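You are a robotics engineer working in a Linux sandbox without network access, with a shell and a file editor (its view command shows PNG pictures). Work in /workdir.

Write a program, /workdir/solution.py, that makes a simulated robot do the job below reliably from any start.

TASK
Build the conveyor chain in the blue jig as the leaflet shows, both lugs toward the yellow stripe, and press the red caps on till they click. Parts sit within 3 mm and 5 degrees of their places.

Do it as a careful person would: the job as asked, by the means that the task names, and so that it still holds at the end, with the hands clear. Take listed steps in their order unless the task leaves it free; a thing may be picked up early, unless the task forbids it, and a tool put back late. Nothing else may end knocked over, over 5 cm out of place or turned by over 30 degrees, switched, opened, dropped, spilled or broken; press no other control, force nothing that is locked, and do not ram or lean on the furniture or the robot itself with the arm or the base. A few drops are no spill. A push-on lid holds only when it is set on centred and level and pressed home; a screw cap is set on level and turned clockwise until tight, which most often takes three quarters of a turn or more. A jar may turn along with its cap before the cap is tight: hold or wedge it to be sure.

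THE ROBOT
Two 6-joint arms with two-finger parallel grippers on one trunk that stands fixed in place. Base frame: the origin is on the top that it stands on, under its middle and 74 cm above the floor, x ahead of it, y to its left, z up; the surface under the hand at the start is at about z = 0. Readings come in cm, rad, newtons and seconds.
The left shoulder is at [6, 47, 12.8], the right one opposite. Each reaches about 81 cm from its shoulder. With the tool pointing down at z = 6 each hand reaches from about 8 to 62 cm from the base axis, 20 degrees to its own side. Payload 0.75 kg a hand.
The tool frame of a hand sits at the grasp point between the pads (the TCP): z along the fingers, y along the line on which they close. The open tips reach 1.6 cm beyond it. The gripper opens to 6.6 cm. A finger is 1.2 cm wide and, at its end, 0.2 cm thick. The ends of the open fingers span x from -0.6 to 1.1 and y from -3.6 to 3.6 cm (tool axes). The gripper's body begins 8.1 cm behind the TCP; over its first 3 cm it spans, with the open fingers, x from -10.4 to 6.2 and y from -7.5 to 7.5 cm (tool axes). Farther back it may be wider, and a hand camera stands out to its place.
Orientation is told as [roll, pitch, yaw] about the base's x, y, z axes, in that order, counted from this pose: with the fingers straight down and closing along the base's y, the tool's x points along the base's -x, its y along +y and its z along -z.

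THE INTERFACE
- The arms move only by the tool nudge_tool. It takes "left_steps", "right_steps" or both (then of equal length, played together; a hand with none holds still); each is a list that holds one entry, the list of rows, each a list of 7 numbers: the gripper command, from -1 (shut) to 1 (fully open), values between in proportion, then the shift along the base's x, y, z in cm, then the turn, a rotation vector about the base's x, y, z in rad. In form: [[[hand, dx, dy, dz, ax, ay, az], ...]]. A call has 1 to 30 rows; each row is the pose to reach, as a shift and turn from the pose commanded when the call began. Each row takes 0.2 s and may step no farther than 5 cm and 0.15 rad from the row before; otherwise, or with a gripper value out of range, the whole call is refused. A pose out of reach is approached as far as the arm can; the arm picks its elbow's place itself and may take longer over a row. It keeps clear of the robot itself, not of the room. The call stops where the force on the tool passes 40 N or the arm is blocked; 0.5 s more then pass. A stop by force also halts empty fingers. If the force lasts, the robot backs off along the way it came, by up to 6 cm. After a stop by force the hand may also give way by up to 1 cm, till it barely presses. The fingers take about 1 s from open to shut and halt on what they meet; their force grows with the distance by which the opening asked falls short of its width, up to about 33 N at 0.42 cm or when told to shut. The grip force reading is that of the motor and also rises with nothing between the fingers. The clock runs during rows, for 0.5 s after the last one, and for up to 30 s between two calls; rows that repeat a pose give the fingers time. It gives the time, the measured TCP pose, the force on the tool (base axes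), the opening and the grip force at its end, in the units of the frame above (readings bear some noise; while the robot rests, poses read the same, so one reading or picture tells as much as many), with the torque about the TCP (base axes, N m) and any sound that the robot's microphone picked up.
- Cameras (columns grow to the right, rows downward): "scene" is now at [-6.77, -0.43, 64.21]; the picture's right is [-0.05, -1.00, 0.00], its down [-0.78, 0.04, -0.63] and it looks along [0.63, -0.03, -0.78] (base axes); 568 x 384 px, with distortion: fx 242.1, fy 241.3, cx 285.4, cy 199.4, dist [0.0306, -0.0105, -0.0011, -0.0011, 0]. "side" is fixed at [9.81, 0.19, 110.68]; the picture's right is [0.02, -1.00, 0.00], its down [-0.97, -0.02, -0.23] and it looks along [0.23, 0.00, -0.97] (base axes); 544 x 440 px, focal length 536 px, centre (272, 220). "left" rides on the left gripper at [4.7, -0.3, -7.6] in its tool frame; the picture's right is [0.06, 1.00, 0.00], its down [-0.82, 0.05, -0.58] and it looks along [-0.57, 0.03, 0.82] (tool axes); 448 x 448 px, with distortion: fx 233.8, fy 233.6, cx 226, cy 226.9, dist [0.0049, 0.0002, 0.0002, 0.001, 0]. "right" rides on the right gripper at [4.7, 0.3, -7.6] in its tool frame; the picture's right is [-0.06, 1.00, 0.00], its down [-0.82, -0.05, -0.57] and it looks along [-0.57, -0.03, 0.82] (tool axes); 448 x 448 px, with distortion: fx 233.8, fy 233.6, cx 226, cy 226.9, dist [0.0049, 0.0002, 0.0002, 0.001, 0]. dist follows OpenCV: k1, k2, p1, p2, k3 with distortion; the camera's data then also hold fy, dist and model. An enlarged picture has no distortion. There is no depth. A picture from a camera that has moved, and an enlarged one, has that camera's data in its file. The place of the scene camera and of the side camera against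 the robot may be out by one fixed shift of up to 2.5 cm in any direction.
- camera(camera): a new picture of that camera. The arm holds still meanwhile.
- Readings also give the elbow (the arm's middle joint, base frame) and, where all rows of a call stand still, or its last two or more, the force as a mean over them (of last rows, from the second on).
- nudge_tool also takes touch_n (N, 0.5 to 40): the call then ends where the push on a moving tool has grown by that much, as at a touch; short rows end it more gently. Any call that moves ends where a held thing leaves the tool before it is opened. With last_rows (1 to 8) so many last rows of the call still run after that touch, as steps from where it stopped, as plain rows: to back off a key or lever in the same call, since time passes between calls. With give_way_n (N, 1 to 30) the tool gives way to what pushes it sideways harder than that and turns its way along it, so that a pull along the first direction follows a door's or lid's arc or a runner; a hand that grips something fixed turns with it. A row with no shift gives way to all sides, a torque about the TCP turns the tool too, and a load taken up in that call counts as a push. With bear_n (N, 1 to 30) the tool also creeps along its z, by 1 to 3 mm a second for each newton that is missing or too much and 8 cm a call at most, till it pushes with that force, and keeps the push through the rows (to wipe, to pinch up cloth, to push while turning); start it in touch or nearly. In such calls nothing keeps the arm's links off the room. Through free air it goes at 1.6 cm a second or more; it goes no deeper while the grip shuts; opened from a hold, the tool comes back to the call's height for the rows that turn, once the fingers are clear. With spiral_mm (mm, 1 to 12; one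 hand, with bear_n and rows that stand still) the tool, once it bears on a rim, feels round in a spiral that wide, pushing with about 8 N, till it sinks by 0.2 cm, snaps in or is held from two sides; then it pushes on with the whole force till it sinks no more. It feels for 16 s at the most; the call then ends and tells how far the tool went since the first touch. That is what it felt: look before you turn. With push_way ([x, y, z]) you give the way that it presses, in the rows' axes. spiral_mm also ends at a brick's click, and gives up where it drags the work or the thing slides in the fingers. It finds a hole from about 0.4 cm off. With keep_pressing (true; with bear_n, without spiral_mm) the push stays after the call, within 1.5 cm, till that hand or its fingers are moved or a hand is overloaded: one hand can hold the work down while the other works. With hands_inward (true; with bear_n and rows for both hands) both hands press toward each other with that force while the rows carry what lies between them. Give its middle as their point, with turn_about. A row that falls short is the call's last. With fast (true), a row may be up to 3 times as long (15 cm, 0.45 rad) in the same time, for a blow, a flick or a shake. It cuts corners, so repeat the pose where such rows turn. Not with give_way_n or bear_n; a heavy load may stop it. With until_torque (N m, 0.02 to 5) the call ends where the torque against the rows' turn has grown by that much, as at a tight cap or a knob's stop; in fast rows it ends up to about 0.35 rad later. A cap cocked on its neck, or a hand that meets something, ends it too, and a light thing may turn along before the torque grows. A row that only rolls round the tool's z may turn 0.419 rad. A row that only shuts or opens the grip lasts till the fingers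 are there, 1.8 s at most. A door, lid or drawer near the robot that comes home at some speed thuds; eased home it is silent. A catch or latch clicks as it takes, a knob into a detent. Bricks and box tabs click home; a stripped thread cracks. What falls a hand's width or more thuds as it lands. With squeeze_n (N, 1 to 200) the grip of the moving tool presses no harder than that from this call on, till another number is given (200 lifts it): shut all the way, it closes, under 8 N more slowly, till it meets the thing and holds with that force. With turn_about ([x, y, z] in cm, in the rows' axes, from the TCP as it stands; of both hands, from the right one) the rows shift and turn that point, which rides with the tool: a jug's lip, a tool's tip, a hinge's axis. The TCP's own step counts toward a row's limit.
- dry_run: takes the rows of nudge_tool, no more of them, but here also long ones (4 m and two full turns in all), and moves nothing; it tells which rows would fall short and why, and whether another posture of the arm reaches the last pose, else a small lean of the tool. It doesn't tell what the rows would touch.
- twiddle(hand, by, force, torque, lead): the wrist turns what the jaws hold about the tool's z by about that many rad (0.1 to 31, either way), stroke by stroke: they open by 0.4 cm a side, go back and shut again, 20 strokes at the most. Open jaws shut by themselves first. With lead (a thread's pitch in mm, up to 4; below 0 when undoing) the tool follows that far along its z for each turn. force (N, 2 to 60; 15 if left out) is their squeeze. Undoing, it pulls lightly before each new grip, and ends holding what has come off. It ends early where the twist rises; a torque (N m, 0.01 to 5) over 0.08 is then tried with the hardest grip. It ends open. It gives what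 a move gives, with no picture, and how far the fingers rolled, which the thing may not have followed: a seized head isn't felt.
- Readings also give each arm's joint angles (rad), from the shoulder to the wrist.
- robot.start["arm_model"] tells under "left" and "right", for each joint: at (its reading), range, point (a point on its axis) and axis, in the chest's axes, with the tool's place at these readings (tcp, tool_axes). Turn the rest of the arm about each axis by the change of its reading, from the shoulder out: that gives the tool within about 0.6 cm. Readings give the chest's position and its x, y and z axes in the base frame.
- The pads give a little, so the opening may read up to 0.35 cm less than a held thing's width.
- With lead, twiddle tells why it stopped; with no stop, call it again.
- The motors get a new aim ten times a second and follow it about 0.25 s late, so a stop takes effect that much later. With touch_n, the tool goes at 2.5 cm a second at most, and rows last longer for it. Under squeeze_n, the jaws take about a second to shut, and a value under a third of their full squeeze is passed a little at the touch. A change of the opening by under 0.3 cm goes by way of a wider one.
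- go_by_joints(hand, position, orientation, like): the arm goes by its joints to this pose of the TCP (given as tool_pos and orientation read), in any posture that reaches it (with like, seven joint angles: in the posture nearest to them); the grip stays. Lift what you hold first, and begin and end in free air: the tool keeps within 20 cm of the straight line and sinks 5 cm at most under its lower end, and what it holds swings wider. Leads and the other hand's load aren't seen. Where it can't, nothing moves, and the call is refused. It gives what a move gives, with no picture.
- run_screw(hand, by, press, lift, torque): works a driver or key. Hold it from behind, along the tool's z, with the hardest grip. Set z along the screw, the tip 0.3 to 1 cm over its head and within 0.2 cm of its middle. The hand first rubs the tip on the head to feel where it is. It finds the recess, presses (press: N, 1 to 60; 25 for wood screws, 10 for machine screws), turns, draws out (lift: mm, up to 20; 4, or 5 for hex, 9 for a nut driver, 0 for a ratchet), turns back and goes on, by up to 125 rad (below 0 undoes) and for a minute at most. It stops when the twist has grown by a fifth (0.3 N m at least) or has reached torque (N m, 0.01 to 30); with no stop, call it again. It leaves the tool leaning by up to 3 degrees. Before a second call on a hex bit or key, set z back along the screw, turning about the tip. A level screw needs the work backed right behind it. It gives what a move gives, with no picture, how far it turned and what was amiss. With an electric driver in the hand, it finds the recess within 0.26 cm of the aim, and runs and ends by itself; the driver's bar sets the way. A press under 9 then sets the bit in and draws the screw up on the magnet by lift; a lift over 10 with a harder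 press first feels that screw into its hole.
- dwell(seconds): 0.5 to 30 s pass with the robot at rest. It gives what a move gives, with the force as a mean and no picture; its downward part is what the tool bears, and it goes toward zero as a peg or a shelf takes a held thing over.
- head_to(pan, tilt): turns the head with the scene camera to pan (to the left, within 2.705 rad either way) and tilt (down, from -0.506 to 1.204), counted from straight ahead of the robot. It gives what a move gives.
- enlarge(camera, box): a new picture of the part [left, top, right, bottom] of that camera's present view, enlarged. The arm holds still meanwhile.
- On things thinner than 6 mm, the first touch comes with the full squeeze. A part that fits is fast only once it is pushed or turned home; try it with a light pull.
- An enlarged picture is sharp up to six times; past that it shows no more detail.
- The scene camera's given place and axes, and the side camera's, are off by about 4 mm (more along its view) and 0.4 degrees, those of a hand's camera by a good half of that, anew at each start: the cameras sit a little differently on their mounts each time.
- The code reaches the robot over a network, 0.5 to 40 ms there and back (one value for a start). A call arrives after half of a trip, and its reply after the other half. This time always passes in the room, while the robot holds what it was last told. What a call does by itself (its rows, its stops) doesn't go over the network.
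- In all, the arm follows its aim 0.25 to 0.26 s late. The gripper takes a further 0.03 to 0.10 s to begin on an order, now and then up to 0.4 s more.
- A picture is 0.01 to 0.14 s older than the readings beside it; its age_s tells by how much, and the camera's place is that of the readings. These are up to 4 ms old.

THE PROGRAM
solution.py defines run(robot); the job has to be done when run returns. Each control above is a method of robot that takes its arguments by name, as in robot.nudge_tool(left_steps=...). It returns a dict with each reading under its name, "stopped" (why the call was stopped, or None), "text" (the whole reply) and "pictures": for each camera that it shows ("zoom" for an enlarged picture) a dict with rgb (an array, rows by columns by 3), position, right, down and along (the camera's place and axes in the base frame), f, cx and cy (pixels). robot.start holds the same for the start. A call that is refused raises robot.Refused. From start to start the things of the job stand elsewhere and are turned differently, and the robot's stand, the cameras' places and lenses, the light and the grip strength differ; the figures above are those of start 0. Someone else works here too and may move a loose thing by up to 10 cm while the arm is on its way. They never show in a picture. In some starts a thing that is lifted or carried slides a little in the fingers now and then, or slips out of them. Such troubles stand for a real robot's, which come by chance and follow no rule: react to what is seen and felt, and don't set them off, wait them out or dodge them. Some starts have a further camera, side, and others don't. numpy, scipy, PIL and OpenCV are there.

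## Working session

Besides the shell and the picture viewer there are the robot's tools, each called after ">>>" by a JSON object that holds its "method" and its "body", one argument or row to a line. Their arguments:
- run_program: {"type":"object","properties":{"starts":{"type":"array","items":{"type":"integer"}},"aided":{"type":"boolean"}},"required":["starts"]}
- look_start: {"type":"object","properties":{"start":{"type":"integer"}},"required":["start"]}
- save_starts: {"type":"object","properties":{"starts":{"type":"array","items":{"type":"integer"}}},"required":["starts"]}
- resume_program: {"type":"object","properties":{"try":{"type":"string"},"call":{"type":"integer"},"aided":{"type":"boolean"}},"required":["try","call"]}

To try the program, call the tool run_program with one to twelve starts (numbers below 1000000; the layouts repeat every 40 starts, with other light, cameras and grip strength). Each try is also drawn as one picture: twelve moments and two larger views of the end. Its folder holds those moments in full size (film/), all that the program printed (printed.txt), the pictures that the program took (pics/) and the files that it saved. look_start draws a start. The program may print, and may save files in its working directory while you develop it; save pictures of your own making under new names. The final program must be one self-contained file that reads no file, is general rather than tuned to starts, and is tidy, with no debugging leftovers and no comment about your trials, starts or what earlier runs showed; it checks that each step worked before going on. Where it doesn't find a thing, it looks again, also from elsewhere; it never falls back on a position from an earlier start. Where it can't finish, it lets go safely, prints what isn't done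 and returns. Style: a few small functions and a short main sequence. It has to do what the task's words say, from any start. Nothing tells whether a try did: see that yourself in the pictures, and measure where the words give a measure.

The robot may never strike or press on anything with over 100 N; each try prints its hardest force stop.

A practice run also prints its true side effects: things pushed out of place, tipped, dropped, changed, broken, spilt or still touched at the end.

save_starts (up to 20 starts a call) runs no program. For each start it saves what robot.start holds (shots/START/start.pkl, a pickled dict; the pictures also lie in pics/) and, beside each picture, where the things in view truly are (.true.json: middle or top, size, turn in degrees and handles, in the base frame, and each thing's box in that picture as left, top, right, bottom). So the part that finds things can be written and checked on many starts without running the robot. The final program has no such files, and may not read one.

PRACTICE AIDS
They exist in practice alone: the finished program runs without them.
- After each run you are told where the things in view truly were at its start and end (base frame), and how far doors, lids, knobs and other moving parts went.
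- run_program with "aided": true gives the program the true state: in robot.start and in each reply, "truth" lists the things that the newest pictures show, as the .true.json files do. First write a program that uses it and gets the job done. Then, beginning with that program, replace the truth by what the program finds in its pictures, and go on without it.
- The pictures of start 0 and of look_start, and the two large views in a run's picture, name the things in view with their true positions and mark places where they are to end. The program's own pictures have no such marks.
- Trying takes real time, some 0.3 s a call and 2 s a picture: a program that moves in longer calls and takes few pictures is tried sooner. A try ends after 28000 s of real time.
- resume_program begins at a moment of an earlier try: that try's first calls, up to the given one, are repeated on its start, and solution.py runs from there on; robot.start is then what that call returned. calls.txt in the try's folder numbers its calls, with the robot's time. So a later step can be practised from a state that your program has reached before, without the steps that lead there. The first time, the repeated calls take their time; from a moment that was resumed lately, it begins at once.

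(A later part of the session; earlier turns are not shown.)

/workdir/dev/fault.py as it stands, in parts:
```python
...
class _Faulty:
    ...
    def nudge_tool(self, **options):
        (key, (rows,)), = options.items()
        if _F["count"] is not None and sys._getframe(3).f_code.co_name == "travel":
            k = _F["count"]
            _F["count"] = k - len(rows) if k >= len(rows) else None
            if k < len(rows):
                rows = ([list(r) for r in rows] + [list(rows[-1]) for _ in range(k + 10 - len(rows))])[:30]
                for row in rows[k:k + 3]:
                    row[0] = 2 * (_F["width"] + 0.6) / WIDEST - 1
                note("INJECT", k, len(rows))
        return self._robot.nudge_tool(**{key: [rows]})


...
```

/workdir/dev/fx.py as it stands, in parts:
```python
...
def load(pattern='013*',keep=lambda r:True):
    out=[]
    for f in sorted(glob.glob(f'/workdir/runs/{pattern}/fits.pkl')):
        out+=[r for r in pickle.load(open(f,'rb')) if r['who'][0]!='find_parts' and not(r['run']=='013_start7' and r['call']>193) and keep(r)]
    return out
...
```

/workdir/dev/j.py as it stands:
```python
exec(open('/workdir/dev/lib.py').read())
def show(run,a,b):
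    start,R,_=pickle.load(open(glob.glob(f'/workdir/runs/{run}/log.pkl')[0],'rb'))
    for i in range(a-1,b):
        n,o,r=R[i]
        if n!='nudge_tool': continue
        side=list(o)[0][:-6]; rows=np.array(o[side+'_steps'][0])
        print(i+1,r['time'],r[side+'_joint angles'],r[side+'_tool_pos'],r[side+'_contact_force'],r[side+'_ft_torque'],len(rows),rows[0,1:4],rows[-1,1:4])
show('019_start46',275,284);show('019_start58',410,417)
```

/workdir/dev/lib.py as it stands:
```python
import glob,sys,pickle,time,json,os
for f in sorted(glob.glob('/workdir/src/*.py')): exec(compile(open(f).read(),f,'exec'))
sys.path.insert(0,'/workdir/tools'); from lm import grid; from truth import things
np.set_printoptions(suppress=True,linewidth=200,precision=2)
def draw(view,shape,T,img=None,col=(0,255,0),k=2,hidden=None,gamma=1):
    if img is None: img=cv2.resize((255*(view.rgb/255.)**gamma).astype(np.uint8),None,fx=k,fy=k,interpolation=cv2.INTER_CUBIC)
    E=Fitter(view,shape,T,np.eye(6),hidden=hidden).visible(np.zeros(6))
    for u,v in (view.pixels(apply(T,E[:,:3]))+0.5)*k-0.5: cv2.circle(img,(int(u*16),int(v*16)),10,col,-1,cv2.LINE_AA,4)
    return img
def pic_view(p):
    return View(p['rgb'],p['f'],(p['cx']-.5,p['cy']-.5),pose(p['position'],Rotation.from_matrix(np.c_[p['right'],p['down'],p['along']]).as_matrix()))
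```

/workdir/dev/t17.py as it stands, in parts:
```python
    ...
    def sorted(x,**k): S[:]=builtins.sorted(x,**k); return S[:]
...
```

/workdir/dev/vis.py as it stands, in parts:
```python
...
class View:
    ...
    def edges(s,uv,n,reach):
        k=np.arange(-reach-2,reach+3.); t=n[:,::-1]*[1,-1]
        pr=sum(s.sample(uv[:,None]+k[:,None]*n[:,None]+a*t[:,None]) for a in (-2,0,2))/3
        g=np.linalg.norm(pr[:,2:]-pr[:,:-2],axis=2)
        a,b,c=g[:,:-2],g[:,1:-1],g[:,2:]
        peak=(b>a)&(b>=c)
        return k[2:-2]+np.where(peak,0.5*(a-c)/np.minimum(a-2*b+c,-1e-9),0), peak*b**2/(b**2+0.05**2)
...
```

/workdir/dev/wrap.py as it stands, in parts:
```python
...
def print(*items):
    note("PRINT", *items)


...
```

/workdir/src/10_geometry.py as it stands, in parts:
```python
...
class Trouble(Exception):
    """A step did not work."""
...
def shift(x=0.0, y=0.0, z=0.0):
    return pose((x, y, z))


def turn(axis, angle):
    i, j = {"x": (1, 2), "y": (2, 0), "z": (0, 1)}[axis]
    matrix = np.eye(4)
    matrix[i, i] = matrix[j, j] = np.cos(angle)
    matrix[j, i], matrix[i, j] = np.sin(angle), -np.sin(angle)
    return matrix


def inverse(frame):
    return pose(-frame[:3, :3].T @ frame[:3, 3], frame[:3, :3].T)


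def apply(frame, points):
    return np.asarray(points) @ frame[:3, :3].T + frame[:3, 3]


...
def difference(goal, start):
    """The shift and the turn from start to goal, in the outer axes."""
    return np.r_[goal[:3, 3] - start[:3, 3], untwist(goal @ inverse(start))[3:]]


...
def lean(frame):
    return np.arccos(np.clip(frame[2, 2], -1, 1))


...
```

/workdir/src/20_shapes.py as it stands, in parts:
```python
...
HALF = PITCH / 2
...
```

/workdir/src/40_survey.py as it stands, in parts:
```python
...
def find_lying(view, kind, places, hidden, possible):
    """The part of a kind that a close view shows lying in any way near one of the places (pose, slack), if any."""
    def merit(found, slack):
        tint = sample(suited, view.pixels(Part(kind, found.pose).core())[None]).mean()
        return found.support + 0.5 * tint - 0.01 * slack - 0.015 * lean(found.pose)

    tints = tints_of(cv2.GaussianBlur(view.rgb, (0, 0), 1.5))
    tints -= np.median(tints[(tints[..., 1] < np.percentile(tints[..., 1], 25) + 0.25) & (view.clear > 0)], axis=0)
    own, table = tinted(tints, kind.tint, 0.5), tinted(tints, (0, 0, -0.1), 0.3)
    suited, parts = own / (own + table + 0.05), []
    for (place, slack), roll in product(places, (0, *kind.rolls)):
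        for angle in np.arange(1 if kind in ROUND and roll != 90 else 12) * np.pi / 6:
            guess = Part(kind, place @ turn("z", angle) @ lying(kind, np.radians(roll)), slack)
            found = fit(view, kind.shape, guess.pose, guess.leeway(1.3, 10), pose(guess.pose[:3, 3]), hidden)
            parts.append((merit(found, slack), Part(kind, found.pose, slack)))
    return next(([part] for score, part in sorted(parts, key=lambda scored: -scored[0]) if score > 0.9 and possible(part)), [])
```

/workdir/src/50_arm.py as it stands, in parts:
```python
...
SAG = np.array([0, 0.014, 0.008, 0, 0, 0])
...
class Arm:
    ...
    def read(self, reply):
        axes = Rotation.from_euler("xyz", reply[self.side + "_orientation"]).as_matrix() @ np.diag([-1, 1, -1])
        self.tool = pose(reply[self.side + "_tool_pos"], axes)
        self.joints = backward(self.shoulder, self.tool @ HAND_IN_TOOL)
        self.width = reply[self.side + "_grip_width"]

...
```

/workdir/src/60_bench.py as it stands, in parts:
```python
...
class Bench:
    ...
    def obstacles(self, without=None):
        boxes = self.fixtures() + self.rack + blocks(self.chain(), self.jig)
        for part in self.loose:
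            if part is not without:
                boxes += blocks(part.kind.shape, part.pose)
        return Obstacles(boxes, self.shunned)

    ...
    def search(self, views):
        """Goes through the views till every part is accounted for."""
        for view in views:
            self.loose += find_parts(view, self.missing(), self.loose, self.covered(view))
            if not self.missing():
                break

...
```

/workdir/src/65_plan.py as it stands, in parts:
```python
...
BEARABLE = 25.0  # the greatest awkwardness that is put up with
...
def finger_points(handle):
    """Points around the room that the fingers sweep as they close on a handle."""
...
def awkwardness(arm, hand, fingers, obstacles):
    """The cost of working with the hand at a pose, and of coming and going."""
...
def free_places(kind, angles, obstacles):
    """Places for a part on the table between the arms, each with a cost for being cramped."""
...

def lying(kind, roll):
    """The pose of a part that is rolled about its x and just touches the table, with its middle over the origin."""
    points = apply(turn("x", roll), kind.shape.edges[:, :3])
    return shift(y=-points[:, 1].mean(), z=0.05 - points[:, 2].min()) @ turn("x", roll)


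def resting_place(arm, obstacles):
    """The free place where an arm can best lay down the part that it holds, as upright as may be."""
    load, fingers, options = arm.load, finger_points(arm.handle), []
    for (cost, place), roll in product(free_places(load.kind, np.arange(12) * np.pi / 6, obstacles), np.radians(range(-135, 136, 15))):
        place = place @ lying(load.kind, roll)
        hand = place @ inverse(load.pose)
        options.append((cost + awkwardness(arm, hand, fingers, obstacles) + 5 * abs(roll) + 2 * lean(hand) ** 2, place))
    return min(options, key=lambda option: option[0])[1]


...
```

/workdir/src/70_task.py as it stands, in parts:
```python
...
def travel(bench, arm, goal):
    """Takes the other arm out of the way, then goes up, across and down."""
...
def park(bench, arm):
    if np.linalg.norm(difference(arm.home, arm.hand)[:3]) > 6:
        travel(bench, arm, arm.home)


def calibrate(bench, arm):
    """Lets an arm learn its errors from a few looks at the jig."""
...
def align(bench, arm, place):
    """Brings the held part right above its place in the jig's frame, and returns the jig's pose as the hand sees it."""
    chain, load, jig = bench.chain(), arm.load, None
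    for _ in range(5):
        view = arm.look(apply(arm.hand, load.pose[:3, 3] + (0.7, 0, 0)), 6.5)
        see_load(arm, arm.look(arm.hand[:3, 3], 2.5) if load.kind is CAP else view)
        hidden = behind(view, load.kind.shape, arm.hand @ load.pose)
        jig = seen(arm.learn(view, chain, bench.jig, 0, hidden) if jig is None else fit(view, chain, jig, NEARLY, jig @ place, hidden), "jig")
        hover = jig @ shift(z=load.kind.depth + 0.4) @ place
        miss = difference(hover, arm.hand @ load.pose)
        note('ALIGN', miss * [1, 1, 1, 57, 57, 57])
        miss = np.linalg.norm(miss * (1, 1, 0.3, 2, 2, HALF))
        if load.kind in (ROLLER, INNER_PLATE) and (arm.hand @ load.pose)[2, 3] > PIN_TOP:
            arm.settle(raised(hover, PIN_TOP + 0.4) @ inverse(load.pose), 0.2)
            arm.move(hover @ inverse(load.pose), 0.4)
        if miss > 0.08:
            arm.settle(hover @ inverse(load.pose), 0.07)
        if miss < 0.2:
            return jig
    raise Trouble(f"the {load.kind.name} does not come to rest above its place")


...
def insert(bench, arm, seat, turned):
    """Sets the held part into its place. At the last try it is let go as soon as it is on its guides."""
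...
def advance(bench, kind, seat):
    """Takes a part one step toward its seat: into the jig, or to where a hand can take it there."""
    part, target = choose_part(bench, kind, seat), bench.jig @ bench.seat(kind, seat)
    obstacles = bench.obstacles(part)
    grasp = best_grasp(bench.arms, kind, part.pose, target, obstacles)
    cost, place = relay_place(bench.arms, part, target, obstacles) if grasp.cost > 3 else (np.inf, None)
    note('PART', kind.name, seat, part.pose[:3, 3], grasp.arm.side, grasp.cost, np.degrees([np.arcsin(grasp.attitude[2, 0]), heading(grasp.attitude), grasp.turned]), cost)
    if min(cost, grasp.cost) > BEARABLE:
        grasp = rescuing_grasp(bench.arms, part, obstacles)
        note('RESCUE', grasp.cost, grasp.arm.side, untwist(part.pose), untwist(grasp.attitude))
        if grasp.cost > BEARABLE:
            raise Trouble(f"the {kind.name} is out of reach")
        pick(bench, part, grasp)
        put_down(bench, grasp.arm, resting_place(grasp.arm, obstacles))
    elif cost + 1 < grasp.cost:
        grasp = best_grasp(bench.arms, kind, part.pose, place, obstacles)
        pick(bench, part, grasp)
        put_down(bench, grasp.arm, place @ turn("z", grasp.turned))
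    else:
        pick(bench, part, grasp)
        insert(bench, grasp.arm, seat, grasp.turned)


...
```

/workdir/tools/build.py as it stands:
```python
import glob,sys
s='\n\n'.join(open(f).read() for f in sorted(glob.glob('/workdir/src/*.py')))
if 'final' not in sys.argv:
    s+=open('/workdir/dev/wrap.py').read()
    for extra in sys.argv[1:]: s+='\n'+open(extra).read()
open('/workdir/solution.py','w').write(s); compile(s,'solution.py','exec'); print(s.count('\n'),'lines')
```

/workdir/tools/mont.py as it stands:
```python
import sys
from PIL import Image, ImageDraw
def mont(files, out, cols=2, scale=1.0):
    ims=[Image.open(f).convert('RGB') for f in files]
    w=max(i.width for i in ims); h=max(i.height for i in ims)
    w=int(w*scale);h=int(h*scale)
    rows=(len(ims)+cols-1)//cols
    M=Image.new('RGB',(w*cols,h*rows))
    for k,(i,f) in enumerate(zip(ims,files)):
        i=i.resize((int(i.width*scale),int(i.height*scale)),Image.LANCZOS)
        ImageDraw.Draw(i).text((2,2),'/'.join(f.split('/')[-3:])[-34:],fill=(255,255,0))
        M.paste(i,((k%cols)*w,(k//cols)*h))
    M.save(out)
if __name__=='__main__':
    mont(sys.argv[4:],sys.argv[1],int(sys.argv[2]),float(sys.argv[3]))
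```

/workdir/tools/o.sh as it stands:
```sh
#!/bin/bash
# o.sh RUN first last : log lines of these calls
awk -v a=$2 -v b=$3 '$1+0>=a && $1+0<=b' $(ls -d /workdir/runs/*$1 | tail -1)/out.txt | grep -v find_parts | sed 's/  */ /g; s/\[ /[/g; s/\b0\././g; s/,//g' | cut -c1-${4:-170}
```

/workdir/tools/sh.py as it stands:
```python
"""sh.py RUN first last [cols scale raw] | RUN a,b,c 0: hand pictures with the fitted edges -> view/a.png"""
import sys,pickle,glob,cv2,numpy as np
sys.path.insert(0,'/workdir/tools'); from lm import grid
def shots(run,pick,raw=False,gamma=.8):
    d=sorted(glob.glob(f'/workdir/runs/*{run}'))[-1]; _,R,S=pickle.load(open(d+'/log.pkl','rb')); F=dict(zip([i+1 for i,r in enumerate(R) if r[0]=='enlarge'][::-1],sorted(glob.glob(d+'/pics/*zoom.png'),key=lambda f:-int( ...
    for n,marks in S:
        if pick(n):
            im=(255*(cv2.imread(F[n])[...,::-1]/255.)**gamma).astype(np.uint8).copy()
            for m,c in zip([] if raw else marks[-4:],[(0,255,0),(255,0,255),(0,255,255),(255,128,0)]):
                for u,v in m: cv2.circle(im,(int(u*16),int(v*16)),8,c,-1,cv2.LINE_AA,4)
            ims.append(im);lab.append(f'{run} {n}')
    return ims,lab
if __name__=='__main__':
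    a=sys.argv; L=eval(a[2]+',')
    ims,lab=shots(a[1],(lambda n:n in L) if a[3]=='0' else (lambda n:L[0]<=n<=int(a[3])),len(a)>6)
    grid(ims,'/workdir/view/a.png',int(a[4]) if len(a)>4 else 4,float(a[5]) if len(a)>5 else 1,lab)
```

```bash
cd /workdir && sed -i 's/_getframe(3)/_getframe(4)/' dev/fault.py; bash tools/o.sh 020_start82 385 440 250 | grep -v "fit see_load"
```

```text
 385 l move 595.50 [51.39 25.83 9.89] [-.17 -.01 -.11 -.08 .18 -.13] w 2.73 F [.3 -.9 -4.8]
 386 l move 599.30 [31.07 -14.11 9.42] [-.49 . -.58 .73 .06 -.46] w 2.73 F [-6.9 13.1 -2.6]
 387 l settle 600.80 [31.54 -14.02 7.24] [-.02 .09 -.34 .5 .08 .29] w 2.73 F [.6 -.1 2.0]
 388 HELD [-.03 -. .47 .77 27.99 -.28]
 388 fit learn 414 .77 [-.13 .24 -.03 1.07 .23 -.19] z .21
 388 ALIGN [-.08 .05 -2.68 .7 .63 -.48]
 389 l settle 602.70 [31.44 -13.96 5.81] [-.07 .03 -.19 .21 -.15 -.07] w 2.73 F [-.7 2.0 1.7]
 390 l move 604.40 [31.49 -13.93 4.69] [-.02 .06 .09 -.08 .17 -.2 ] w 2.73 F [-.2 -.9 2.2]
 391 l settle 606.00 [31.38 -13.92 4.44] [-.13 .06 -.15 .1 .06 -.02] w 2.73 F [.2 -.1 1.5]
 392 l settle 607.50 [31.71 -14. 4.81] [.2 -.01 .22 -.07 -.14 .36] w 2.73 F [1.4 -.8 2.2]
 393 l settle 609.00 [31.37 -13.84 4.17] [-.14 .15 -.42 .38 .56 -.24] w 2.73 F [-5.6 12.0 .2]
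 394 l settle 610.50 [31.53 -14.06 4.84] [.02 -.07 .25 -.21 -.38 -.36] w 2.73 F [.3 -.8 2.0]
 395 l settle 612.00 [31.49 -13.98 4.49] [-.02 . -.1 -.19 .07 -.02] w 2.73 F [-3.4 5.2 .9]
 396 HELD [-.05 -. .5 1.11 35.53 -.54]
 396 fit align 434 .73 [.01 -.01 .01 .06 . .17] z .23
 396 ALIGN [.01 -.04 .09 -7.34 .4 .44]
 397 l settle 614.10 [31.32 -14.04 4.66] [-.18 .04 .04 .09 .08 .1 ] w 2.73 F [.2 .4 1.4]
 398 l settle 615.60 [31.62 -14.17 4.82] [.13 -.09 .19 -.22 -.24 -.01] w 2.73 F [1.1 -1.6 2.4]
 399 l settle 617.20 [31.56 -14.07 4.75] [.07 .01 .12 -.16 .08 -.13] w 2.73 F [1.3 .3 2.6]
 400 HELD [-.08 -.01 .51 1.24 38.37 -.66]
 400 fit align 375 .76 [.03 .05 . .11 .08 .1 ] z .25
 400 ALIGN [-.02 -.07 -.11 -2.59 .01 .35]
 401 l settle 619.00 [31.52 -14.12 4.35] [-.03 .03 -.3 .05 -.16 . ] w 2.73 F [.3 1.0 1.7]
 402 l settle 620.50 [31.53 -14.23 4.69] [-.01 -.07 .03 .23 .29 -.08] w 2.73 F [-1.9 4.0 -.3]
 403 l settle 622.00 [31.66 -14.18 4.87] [.12 -.02 .21 -.18 -.25 .13] w 2.73 F [.2 -1.3 1.6]
 404 l settle 623.50 [31.48 -14.19 4.65] [-.07 -.04 -. -.29 .16 .04] w 2.73 F [-.2 -.2 2.2]
 405 l settle 625.00 [31.65 -14.09 4.42] [.1 .06 -.24 .22 .11 -.05] w 2.73 F [-.7 2.8 1.2]
 406 l settle 626.60 [31.63 -14. 4.67] [.08 .16 .02 .23 -.03 .18] w 2.73 F [.4 -2.0 1.4]
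 407 l move 628.10 [31.67 -14.22 4.23] [.13 -.08 .46 -.18 -.24 .19] w 2.73 F [-.1 1.4 4.5]
 407 REST inner plate [.07 .13 .37 .24 -.18 .2 ]
 408 l move 629.60 [31.63 -14.18 4.97] [-.04 .04 -.28 .17 -.01 -.36] w 2.73 F [.6 -1.0 -5.2]
 409 HELD [-.08 -.01 .54 1.11 43.98 -.46]
 409 fit learn 380 .74 [-. .13 -.03 .16 -.01 .19] z .01
 409 ALIGN [-.07 .05 -.37 -6.48 .16 .15]
 410 l settle 631.50 [32.22 -14.39 5.51] [.66 -.19 .86 -1.08 -.12 .41] w 2.73 F [1.4 .4 6.0]
 411 l settle 633.00 [31.57 -14.4 5.07] [.01 -.2 .42 -.16 -.71 .01] w 2.73 F [4.1 -3.3 12.3]
 412 l move 634.50 [31.59 -14.39 5.81] [.02 .01 -.26 .14 -.01 .11] w 2.73 F [.3 -1.2 -5.7]
 413 HELD [-.07 -.01 .55 1.23 47.62 -.24]
 413 fit learn 323 .76 [.02 .17 .08 .61 -.14 .15] z .22
 413 ALIGN [-.01 .2 -1.07 -3.17 .68 -.35]
 414 l settle 636.40 [31.45 -14.37 5.99] [-.11 -.14 -.09 .12 .04 -.26] w 2.73 F [-.7 2.4 .5]
 415 l move 638.10 [31.69 -14.56 6.29] [.13 -.32 1.51 -1.41 -.17 .22] w 2.73 F [1.4 -2.5 13.4]
 416 l settle 639.70 [31.89 -14.5 6.31] [.33 -.27 1.53 -1.48 -.47 .39] w 2.73 F [1.4 -.1 13.3]
 417 l settle 641.20 [31.73 -14.42 6.21] [.17 -.19 1.44 -1.16 -.86 .01] w 2.73 F [-.7 2.3 16.6]
 418 l move 642.90 [31.71 -14.38 7.08] [-.02 .04 -.13 .41 .2 .19] w 2.73 F [.3 -.5 -5.1]
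 419 HELD [-.04 -. .58 .7 48.64 -.15]
 419 fit learn 288 .75 [.02 .14 .09 .32 -.19 .09] z .16
 419 ALIGN [-.15 .16 -2.35 -.54 .1 -.09]
 420 l settle 644.80 [31.61 -14.31 6.46] [.06 -.06 .42 -.47 -.42 .08] w 2.73 F [3.9 -2.8 6.2]
 421 l settle 646.30 [31.83 -14.22 6.55] [.28 .03 .5 -.69 .03 .24] w 2.73 F [3.4 -.5 9.9]
 422 l settle 648.00 [31.7 -14.25 6.38] [.15 -.01 .33 -.16 -.1 .2 ] w 2.73 F [-.5 3.6 9.5]
 423 l settle 649.50 [31.48 -14.31 6.27] [-.07 -.07 .23 .12 -.19 -.4 ] w 2.73 F [-2.7 5.0 7.2]
 424 l move 651.30 [31.66 -14.58 6.7 ] [.11 -.34 1.97 -1.59 -.29 -. ] w 2.73 F [-1.8 2.6 21.1]
 425 l settle 652.80 [31.69 -14.59 6.68] [.14 -.35 1.94 -1.54 -.55 .19] w 2.73 F [-2.4 4.3 20.3]
 426 l move 654.30 [31.56 -14.47 6.77] [-.13 .12 -.91 .88 .73 .1 ] w 2.73 F [2.1 -1.9 -4.3]
 426 PRINT Looking again as the inner plate does not go in.
 426 TROUBLE the inner plate does not go in
 427 l move 655.90 [31.44 -14.33 8.85] [-.12 .14 -1.15 1.04 .78 -.12] w 2.73 F [.2 .1 -5.0]
 428 l move 659.30 [25.46 21.69 12.22] [-.14 -.1 .22 -.54 -.09 .62] w 2.73 F [2.9 -4.6 -.2]
 430 l move 666.50 [23.24 5.02 10.09] [4.78 5.44 .09 -2.55 7.5 12.81] w 2.73 F [.0 -1.5 -1.3] stops so far: 1
 430 PRINT While clearing the hands the left arm fell short (stopped in row 26 (left hand): the arm was blocked; the commanded pose is now the measured one).
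 432 l move 669.40 [22.29 3.43 10.81] [3.83 3.85 .81 -2.19 5.35 8.94] w 2.73 F [2.7 12.6 14.1] the left forearm leant on something up to 32 N hardest press of base trunk or arm so far: 33 N stops so far: 1
 432 PRINT While clearing the hands the left arm fell short (out of reach).
 434 l move 671.90 [22.28 3.4 10.82] [3.82 3.82 .82 -2.18 5.28 8.86] w 2.73 F [2.4 12.9 15.0] the left forearm leant on something up to 33 N hardest press of base trunk or arm so far: 33 N stops so far: 1
 434 PRINT While clearing the hands the left arm fell short (out of reach).
```

```bash
cd /workdir && bash tools/o.sh 020_start82 372 384 250 | grep -v "fit see_load"; bash tools/o.sh 020_start82 440 515 200 | grep -v "fit \|settle"; python - <<'E'
exec(open('dev/j.py').read().split("show('019")[0])
show('020_start82',427,435)
start,R,_=pickle.load(open('runs/020_start82/log.pkl','rb')); print(R[428][2]['text'][:900]); print(R[430][2]['text'][-700:])
E
ls runs/020_start82/film; python tools/sh.py 020_start82 388,396,409,419 0 4 0.7
```

```text
 372 r move 575.00 [31.46 -17.1 5. ] [-.11 -.02 .12 .24 .07 .06] w 4.65 F [-.5 -.9 -2.9]
 373 fit inspect 449 .77 [.04 .02 -.03 -.02 -.2 .18] z -.33
 373 fit inspect 200 .79 [-.01 .04 .06 -.18 .82 -.01] z 2.33
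 373 fit inspect 200 .78 [-.01 .04 -.69 -.17 .85 .04] z 2.34
 373 SEATED roller 2.50 [-.01 .04 .06 -.18 .82 -.01] .79
 373 PART inner plate 2 [51.43 26.01 1.4 ] left 2.62 [28. . .] inf
 374 r move 577.10 [31.33 -17.18 10.05] [-.13 -.08 .05 .09 .02 -.12] w 4.65 F [-1.0 .4 -3.2]
 375 r move 580.90 [24.87 -40.12 23.5 ] [-.13 -.12 .5 .15 -.36 -.49] w 4.65 F [-1.1 1.1 -4.0]
 376 l move 584.80 [51.38 28.98 9.55] [-.22 .03 -.45 .21 .84 -.18] w 4.58 F [-8.9 1.7 .2]
 377 l settle 586.30 [51.57 28.83 7.03] [-.03 -.11 -.1 -.02 .4 .13] w 4.58 F [.7 -.1 1.9]
 378 fit learn 336 .76 [.23 .08 .03 .4 -.09 -.38] z 1.41
 379 l move 588.00 [51.63 26.93 2.93] [-.06 .04 -.25 .09 .22 -.17] w 3.98 F [.4 .4 3.0]
 380 l settle 589.50 [51.6 26.69 2.64] [-.07 .03 -.1 .01 -.13 -.21] w 3.98 F [1.6 .0 2.3]
 381 fit pick 317 .72 [. .02 .04 -.02 . -.05] z 1.46
 382 l settle 591.20 [51.74 25.97 1.46] [.09 -.04 -.07 -.03 .02 -.16] w 3.98 F [.5 .3 2.1]
 383 l move 592.50 [51.61 25.85 1.03] [-.02 .11 .03 -.12 .23 .14] w 3.98 F [1.3 .5 1.5]
 383 PICK inner plate [-.09 -.03 .08 -.13 -.14 .23]
 384 l grip 593.40 [51.56 25.84 1.04] w 2.73 F [.1 -1.2 -.6]
 469 l move 723.00 [34.59 15.54 13.15] [-.87 -.19 -1.85 1.6 -1.25 -.54] w 6.60 F [-3.5 1.4 .4] hardest press of base trunk or arm so far: 36 N stops so far: 1
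 471 l move 730.00 [23.86 39.84 21.87] [-1.14 -.16 -1.13 -.89 -1.81 -.94] w 6.60 F [-.3 -.9 -3.6] hardest press of base trunk or arm so far: 36 N stops so far: 1
 472 r move 733.90 [31.55 -13.95 10.11] [-.02 -.08 .11 -.2 .53 -.34] w 3.95 F [-3.6 -7.0 -2.5] hardest press of base trunk or arm so far: 36 N stops so far: 1
 475 SEATED inner plate 2.00 [-.24 .14 .62 -.43 2.05 -.19] .48
 476 r move 740.00 [24.94 -40.18 23.22] [-.06 -.18 .22 .37 -.69 -.13] w 3.95 F [.9 1.0 -2.6] hardest press of base trunk or arm so far: 36 N stops so far: 1
 477 l move 746.50 [18.62 9.63 9.22] [-.91 -.1 -1.78 1.25 .96 -.94] w 6.60 F [-2.0 6.2 -1.3] hardest press of base trunk or arm so far: 36 N stops so far: 1
 478 SPOT [19.52 9.73] .00 [18.44 9.06 -.1 .01 . -.66]
 478 PART inner plate 2 [18.44 9.06 -.1 ] right 1.12 [-25. . .] inf
 479 l move 756.10 [23.89 39.67 21.78] [-1.11 -.33 -1.22 -1. -1.8 -1.05] w 6.60 F [.8 .0 -3.6] hardest press of base trunk or arm so far: 36 N stops so far: 1
 480 r move 761.40 [20.86 6.83 9.28] [.09 -.31 -.72 -1.14 .12 -.12] w 3.95 F [-5.3 -12.2 -1.0] hardest press of base trunk or arm so far: 36 N stops so far: 1
 483 r move 764.50 [19.39 8.31 2.29] [.06 -.15 -.08 -.18 .16 .08] w 3.95 F [.4 -.6 2.5] hardest press of base trunk or arm so far: 36 N stops so far: 1
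 488 r move 770.50 [18.6 9.05 .26] [.05 -.05 .13 .02 .3 .09] w 3.98 F [-2.9 -12.1 3.1] hardest press of base trunk or arm so far: 36 N stops so far: 1
 488 PICK inner plate [-. -.01 .15 -.19 .25 . ]
 489 r grip 771.40 [18.57 9.02 .26] w 2.73 F [-.7 .3 .7] hardest press of base trunk or arm so far: 36 N stops so far: 1
 490 r move 773.80 [18.49 9. 9.55] [-.08 -.01 -.45 -.39 .34 .66] w 2.73 F [-.1 -1.8 -5.7] hardest press of base trunk or arm so far: 36 N stops so far: 1
 491 r move 776.40 [31.73 -13.82 10.75] [.16 .09 .75 .39 -.41 .25] w 2.73 F [5.5 4.4 .1] hardest press of base trunk or arm so far: 36 N stops so far: 1
 493 HELD [.17 . -.47 -.04 -26.16 . ]
 493 ALIGN [.09 -.02 -3.11 1.64 .41 .21]
 495 r move 781.90 [31.71 -13.78 5.61] [.06 .12 .05 -.14 .02 .31] w 2.68 F [.9 1.4 1.5] hardest press of base trunk or arm so far: 36 N stops so far: 1
 499 HELD [.17 .02 -.46 .33 -26.11 -.06]
 499 ALIGN [.07 -.02 -.13 -.06 .26 .14]
 502 r move 791.70 [31.84 -13.94 4.98] [.17 .01 .32 .14 -.13 -.52] w 2.68 F [-.1 .9 4.3] hardest press of base trunk or arm so far: 36 N stops so far: 1
 503 r move 793.00 [31.73 -13.8 4.82] [.06 .14 .43 .53 .02 -.05] w 2.68 F [-.1 .0 7.2] hardest press of base trunk or arm so far: 36 N stops so far: 1
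 503 REST inner plate [-.15 .06 .08 -.02 .53 -.04]
 504 r grip 793.90 [31.7 -13.78 4.82] w 2.68 F [3.1 3.6 -1.3] hardest press of base trunk or arm so far: 36 N stops so far: 1
 505 r grip 795.30 [31.63 -13.76 4.83] w 3.98 F [-.4 .4 -1.6] hardest press of base trunk or arm so far: 36 N stops so far: 1
 506 r move 797.00 [31.54 -13.78 7.42] [-.09 -.02 .1 .3 -.21 .09] w 3.98 F [-.1 .0 -5.1] hardest press of base trunk or arm so far: 36 N stops so far: 1
 507 SEATED inner plate 2.00 [-.1 -.03 -.08 -.17 .37 .03] .70
 507 PART inner plate 0 [45.45 26.51 1.4 ] left .08 [10. . .] inf
 508 r move 799.10 [31.55 -13.75 10.23] [.01 .03 .23 .08 -.05 .21] w 3.98 F [-.6 -.6 -4.6] hardest press of base trunk or arm so far: 36 N stops so far: 1
 509 r move 803.00 [24.92 -40.1 23.38] [-.08 -.1 .38 .13 -1.07 -.42] w 3.98 F [-1.0 -1.0 -5.1] hardest press of base trunk or arm so far: 36 N stops so far: 1
 510 l move 806.60 [44.53 27.54 8.24] [-1.04 -.03 -1.76 1.28 -.51 -.93] w 6.60 F [-6.5 2.0 -1.0] hardest press of base trunk or arm so far: 36 N stops so far: 1
 511 PRINT Looking again as something is in the way of the left hand.
 511 TROUBLE something is in the way of the left hand
 512 l move 809.70 [43.75 27.1 8.56] [-.99 -.17 -1.44 1.06 -1.12 -1. ] w 6.60 F [-.8 .5 -3.7] hardest press of base trunk or arm so far: 36 N stops so far: 1
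 513 l move 812.10 [24.94 21.47 10.87] [-.67 -.33 -1.13 -.2 -1.61 -1.11] w 6.60 F [3.6 -3.7 1.1] hardest press of base trunk or arm so far: 36 N stops so far: 1
 515 l move 819.20 [24.52 6.07 9.96] [6.06 6.49 -.04 -2.79 7.86 16.32] w 6.60 F [-.3 -2.4 -1.6] hardest press of base trunk or arm so far: 37 N stops so far: 2
 515 PRINT While clearing the hands the left arm fell short (stopped in row 26 (left hand): the arm was blocked (forearm on something outside); the commanded pose is now the measured one).
427 655.9 [1.058, 0.667, 0.0, 1.23, 0.726, 0.599, 2.133] [31.17, -12.92, 9.77] [0.2, 0.1, -5.0] [-0.06, -0.05, 0.02] 5 [-0.11  0.08 -0.9 ] [-0.16  0.16  2.37]
428 659.3 [0.918, -0.108, 0.0, 1.998, -0.014, 1.22, 1.869] [25.51, 21.88, 13.89] [2.9, -4.6, -0.2] [-0.08, 0.01, 0.09] 13 [ 0.11  0.4  -1.56] [-5.6  35.34  1.39]
429 665.0 [1.648, 0.778, 0.0, 1.979, -1.929, 1.829, 1.93] [20.91, 4.87, 9.41] [-0.2, -1.4, -0.3] [-0.03, -0.07, -0.02] 27 [-0.4  -0.28  0.22] [ -9.92 -22.49  -5.26]
431 667.9 [1.653, 0.782, 0.0, 1.972, -2.002, 1.834, 1.909] [19.99, 3.52, 10.04] [2.6, 12.9, 15.8] [-0.06, 0.01, 0.03] 5 [-0.23 -0.15 -0.48] [-5.   -5.14 -0.72]
433 670.4 [1.653, 0.782, 0.0, 1.97, -2.004, 1.834, 1.909] [19.97, 3.4, 10.07] [3.1, 13.8, 15.9] [0.02, 0.07, -0.04] 4 [-0.24 -0.15 -0.49] [-4.05 -3.67 -1.41]
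time: 665.0
left_tool_pos: [20.91, 4.87, 9.41]
left_orientation: [2.059, -0.684, -2.208]
left_contact_force: [-0.2, -1.4, -0.3]
left_ft_torque: [-0.03, -0.07, -0.02]
left_grip_width: 2.73
left_finger_force: 28.9
left_joint angles: [1.648, 0.778, 0.0, 1.979, -1.929, 1.829, 1.93]
left_elbow: [4.09, 21.81, 29.99]
left hand out of reach, approached as far as the arm can: row 25 (row 25: the arm would meet the robot's body; short by 1.6 cm and 0.07 rad)
right_tool_pos: [25.26, -40.39, 25.59]
right_orientation: [-0.044, -0.021, -0.044]
right_contact_force: [-0.8, -0.1, 0.8]
right_ft_torque: [0.0, -0.02, -0.01]
right_grip_width: 4.65
right_finger_force: 0.0
right_joint angles: [0.377, -0.51, 0.0, 1.958, -0.049, 1.691, 0.414]
right_elbow: [-2.8, -50.5, 41.9]
left joints allow a turn about the tool's z of: [4.887, -1.047]
the left forearm leant on something, up to 18 N
chest position: [-0.01, 0.0
w 3 (row 3: the arm would meet the robot's body; short by 2.2 cm and 0.087 rad)
right_tool_pos: [25.26, -40.39, 25.6]
right_orientation: [-0.044, -0.021, -0.042]
right_contact_force: [0.5, 0.0, 0.8]
right_ft_torque: [0.02, 0.01, -0.03]
right_grip_width: 4.65
right_finger_force: 0.0
right_joint angles: [0.377, -0.51, 0.0, 1.958, -0.049, 1.691, 0.414]
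right_elbow: [-2.8, -50.5, 41.9]
left joints allow a turn about the tool's z of: [0.175, -1.047]
the left forearm leant on something, up to 36 N
chest position: [-0.01, 0.01, 12.81]
chest axes: [[1.0, 0.0, 0.0], [0.0, 1.0, 0.0002], [0.0, -0.0002, 1.0]]
head pan, tilt: [0.002, 1.101]
hardest press of base, trunk or arm so far: 33 N
stops so far: 1
00_0s.png
01_48s.png
02_85s.png
03_140s.png
04_222s.png
05_354s.png
06_488s.png
07_669s.png
08_746s.png
09_917s.png
10_1072s.png
11_1195s.png
```

```bash
cd /workdir && cp view/a.png view/b.png; python tools/mont.py view/c.png 2 1 runs/020_start82/film/07_669s.png runs/020_start82/film/08_746s.png; bash tools/o.sh 020_start82 434 470 230 | sed 's/hardest press.*//'; grep -n "hardest" runs/020_start82/out.txt | tail -1 | cut -c1-50
```

```text
 434 l move 671.90 [22.28 3.4 10.82] [3.82 3.82 .82 -2.18 5.28 8.86] w 2.73 F [2.4 12.9 15.0] the left forearm leant on something up to 33 N 
 434 PRINT While clearing the hands the left arm fell short (out of reach).
 469 l move 723.00 [34.59 15.54 13.15] [-.87 -.19 -1.85 1.6 -1.25 -.54] w 6.60 F [-3.5 1.4 .4] 
1054: 782       r move 1193.60 [ 24.81 -40.    23.
```

View /workdir/view/b.png

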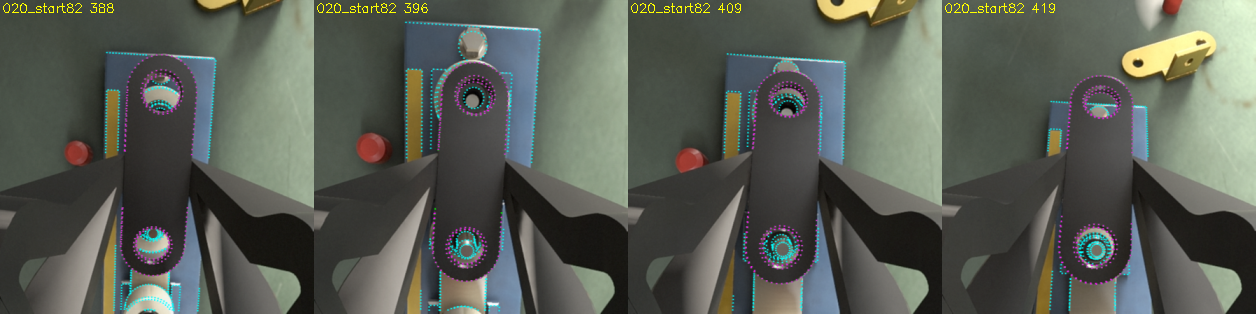

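View /workdir/view/c.png

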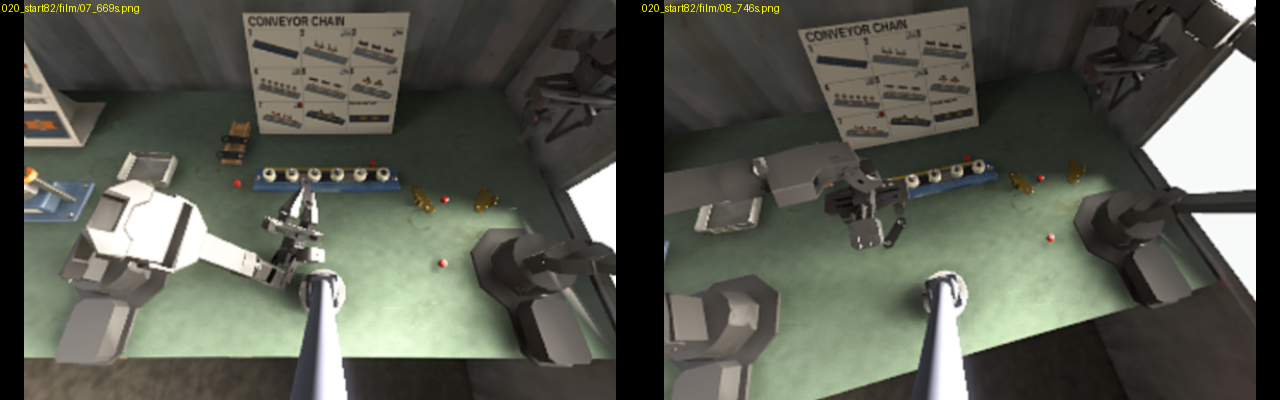

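```bash
cd /workdir && cat > dev/st.py <<'E'
import glob,pickle,re,sys,numpy as np
rows=[]
for d in sorted(sum((glob.glob(f'/workdir/runs/{r}_start*') for r in sys.argv[1:]),[])):
    start,R,_=pickle.load(open(d+'/log.pkl','rb')); cur=None
    for l in open(d+'/out.txt'):
        w=l.split()
        if len(w)<3: continue
        if w[1]=='PART':
            m=re.search(r'(left|right) (\S+)',l); cur=dict(run=d[-11:],call=int(w[0]),kind=w[2],side=m[1],cost=float(m[2]),settles=0,rests=0,trouble=0,elbow=None,aligns=0,F=0,held=[]); rows.append(cur)
        elif cur is None: continue
        elif w[1]=='ALIGN':
            cur['aligns']+=1
            if cur['elbow'] is None: j=R[int(w[0])][2].get(cur['side']+'_joint angles') ; cur['elbow']=j and j[3]; cur['bend']=j and j[5]
        elif w[1]=='HELD': cur['held'].append([float(x) for x in re.search(r'\[(.*)\]',l)[1].split()])
        elif w[1]=='REST': cur['rests']+=1
        elif w[1]=='TROUBLE': cur['trouble']+=cur['aligns']>0; cur=None
        elif w[2]=='settle' and cur['aligns']: cur['settles']+=1
rows=[r for r in rows if r['elbow']]
for lo,hi in ((0,.9),(.9,1),(1,1.1),(1.1,1.25),(1.25,1.5),(1.5,3)):
    S=[r for r in rows if lo<=r['elbow']<hi]
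    if S: print(lo,hi,len(S),'settles %.1f retry %.2f trouble %d cost %.1f'%(np.mean([r['settles'] for r in S]),np.mean([r['rests']>1 for r in S]),sum(r['trouble'] for r in S),np.mean([r['cost'] for r in S])),{k:sum(r['kind']==k for r in S) for k in ('pin','bush','roller','inner','lug','cap')})
for k in ('pin','bush','roller','inner','lug','cap'):
    S=[r for r in rows if r['kind']==k]; piv=np.array([np.linalg.norm(np.subtract(r['held'][-1],r['held'][0])[3:]) for r in S])
    print(k,len(S),'retry %.2f'%np.mean([r['rests']>1 for r in S]),'aligns %.1f'%np.mean([r['aligns'] for r in S]),[(r['run'][:3]+r['run'][-2:],r['call'],round(r['elbow'],2),int(p)) for r,p in zip(S,piv) if 3<p<100])
E
python dev/st.py 017 019 020
```

```text
0 0.9 10 settles 9.9 retry 0.00 trouble 1 cost 2.0 {'pin': 0, 'bush': 0, 'roller': 2, 'inner': 5, 'lug': 2, 'cap': 1}
0.9 1 48 settles 7.3 retry 0.04 trouble 2 cost 0.8 {'pin': 0, 'bush': 3, 'roller': 22, 'inner': 19, 'lug': 2, 'cap': 2}
1 1.1 76 settles 6.3 retry 0.05 trouble 3 cost 0.4 {'pin': 7, 'bush': 8, 'roller': 30, 'inner': 9, 'lug': 12, 'cap': 10}
1.1 1.25 133 settles 4.6 retry 0.04 trouble 0 cost 0.2 {'pin': 13, 'bush': 11, 'roller': 29, 'inner': 17, 'lug': 18, 'cap': 45}
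1.25 1.5 155 settles 4.4 retry 0.02 trouble 1 cost 0.2 {'pin': 21, 'bush': 31, 'roller': 36, 'inner': 9, 'lug': 21, 'cap': 37}
1.5 3 210 settles 4.4 retry 0.03 trouble 0 cost 0.2 {'pin': 27, 'bush': 43, 'roller': 69, 'inner': 36, 'lug': 7, 'cap': 28}
pin 68 retry 0.04 aligns 2.2 []
bush 96 retry 0.07 aligns 2.2 [('01745', 82, 1.02, 3), ('01947', 76, 1.48, 12)]
roller 188 retry 0.04 aligns 2.1 [('01942', 262, 1.67, 3), ('01946', 252, 1.0, 3), ('01955', 208, 1.82, 18), ('02081', 255, 1.02, 3), ('02088', 311, 1.14, 3), ('02091', 181, 1.58, 3)]
inner 95 retry 0.02 aligns 2.1 [('01742', 394, 0.79, 6), ('01750', 473, 0.84, 3), ('01946', 425, 0.96, 4), ('02082', 373, 0.78, 20)]
lug 62 retry 0.00 aligns 2.0 []
cap 123 retry 0.01 aligns 2.0 []
```

```bash
cd /workdir && python - <<'E'
import sys; sys.path.insert(0,'tools'); from sub import sub
sub('src/65_plan.py','''def lying(kind, roll):
    """The pose of a part that is rolled about its x and just touches the table, with its middle over the origin."""
    points = apply(turn("x", roll), kind.shape.edges[:, :3])
    return shift(y=-points[:, 1].mean(), z=0.05 - points[:, 2].min()) @ turn("x", roll)
''','''def lying(kind, tilt):
    """The pose of a part that is tilted and just touches the table, with its middle over the origin."""
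    points = apply(tilt, kind.shape.edges[:, :3])
    return shift(*-points.mean(0)[:2], 0.05 - points[:, 2].min()) @ tilt
''')
sub('src/65_plan.py','''    for (cost, place), roll in product(free_places(load.kind, np.arange(12) * np.pi / 6, obstacles), np.radians(range(-135, 136, 15))):
        place = place @ lying(load.kind, roll)
        hand = place @ inverse(load.pose)
        options.append((cost + awkwardness(arm, hand, fingers, obstacles) + 5 * abs(roll) + 2 * lean(hand) ** 2, place))
    return min(options, key=lambda option: option[0])[1]
''','''    places = free_places(load.kind, np.arange(12) * np.pi / 6, obstacles)
    for (cost, place), axis, tilt in product(places, "xy", np.radians(range(-135, 136, 15))):
        place = place @ lying(load.kind, turn(axis, tilt))
        hand = place @ inverse(load.pose)
        options.append((cost + awkwardness(arm, hand, fingers, obstacles) + 5 * abs(tilt) + 2 * lean(hand) ** 2, place))
    cost, place = min(options, key=lambda option: option[0])
    if cost > BEARABLE:
        raise Trouble(f"there is no place to lay the {load.kind.name} down")
    return place
''')
sub('src/40_survey.py','lying(kind, np.radians(roll))','lying(kind, turn("x", np.radians(roll)))')
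sub('src/70_task.py','if grasp.cost > 3 else','if grasp.cost > 1.3 else')
sub('src/70_task.py','''        miss = np.linalg.norm(miss * (1, 1, 0.3, 2, 2, HALF))
''','''        miss = np.linalg.norm(miss * (1, 1, 0.3, 2, 2, HALF))
        if awkwardness(arm, hover @ inverse(load.pose), finger_points(arm.handle), bench.obstacles()) > BEARABLE:
            raise Trouble(f"the {load.kind.name} has turned too far in the fingers")
''')
sub('src/70_task.py','''        travel(bench, arm, arm.home)
''','''        travel(bench, arm, arm.home)
        if np.linalg.norm(difference(arm.home, arm.hand)[:3]) > 1.3:
            arm.aim = arm.joints - SAG
''')
E
grep -h " [lr] move " runs/019*/out.txt runs/020_start8[01589]/out.txt | python -c "
import sys,re,numpy as np
M=[]
for l in sys.stdin:
    a=[np.array(x.split(),float) for x in re.findall(r'\[([^\],]*)\]',l)[:2]]
    if a[0][2]>20: M.append(np.linalg.norm(a[1][:3]))
print(len(M),np.percentile(M,[50,90,99,100]))"
python tools/build.py dev/fault.py
```

```text
248 [0.70964745 0.98775523 1.16907321 1.30629246]
1588 lines
```

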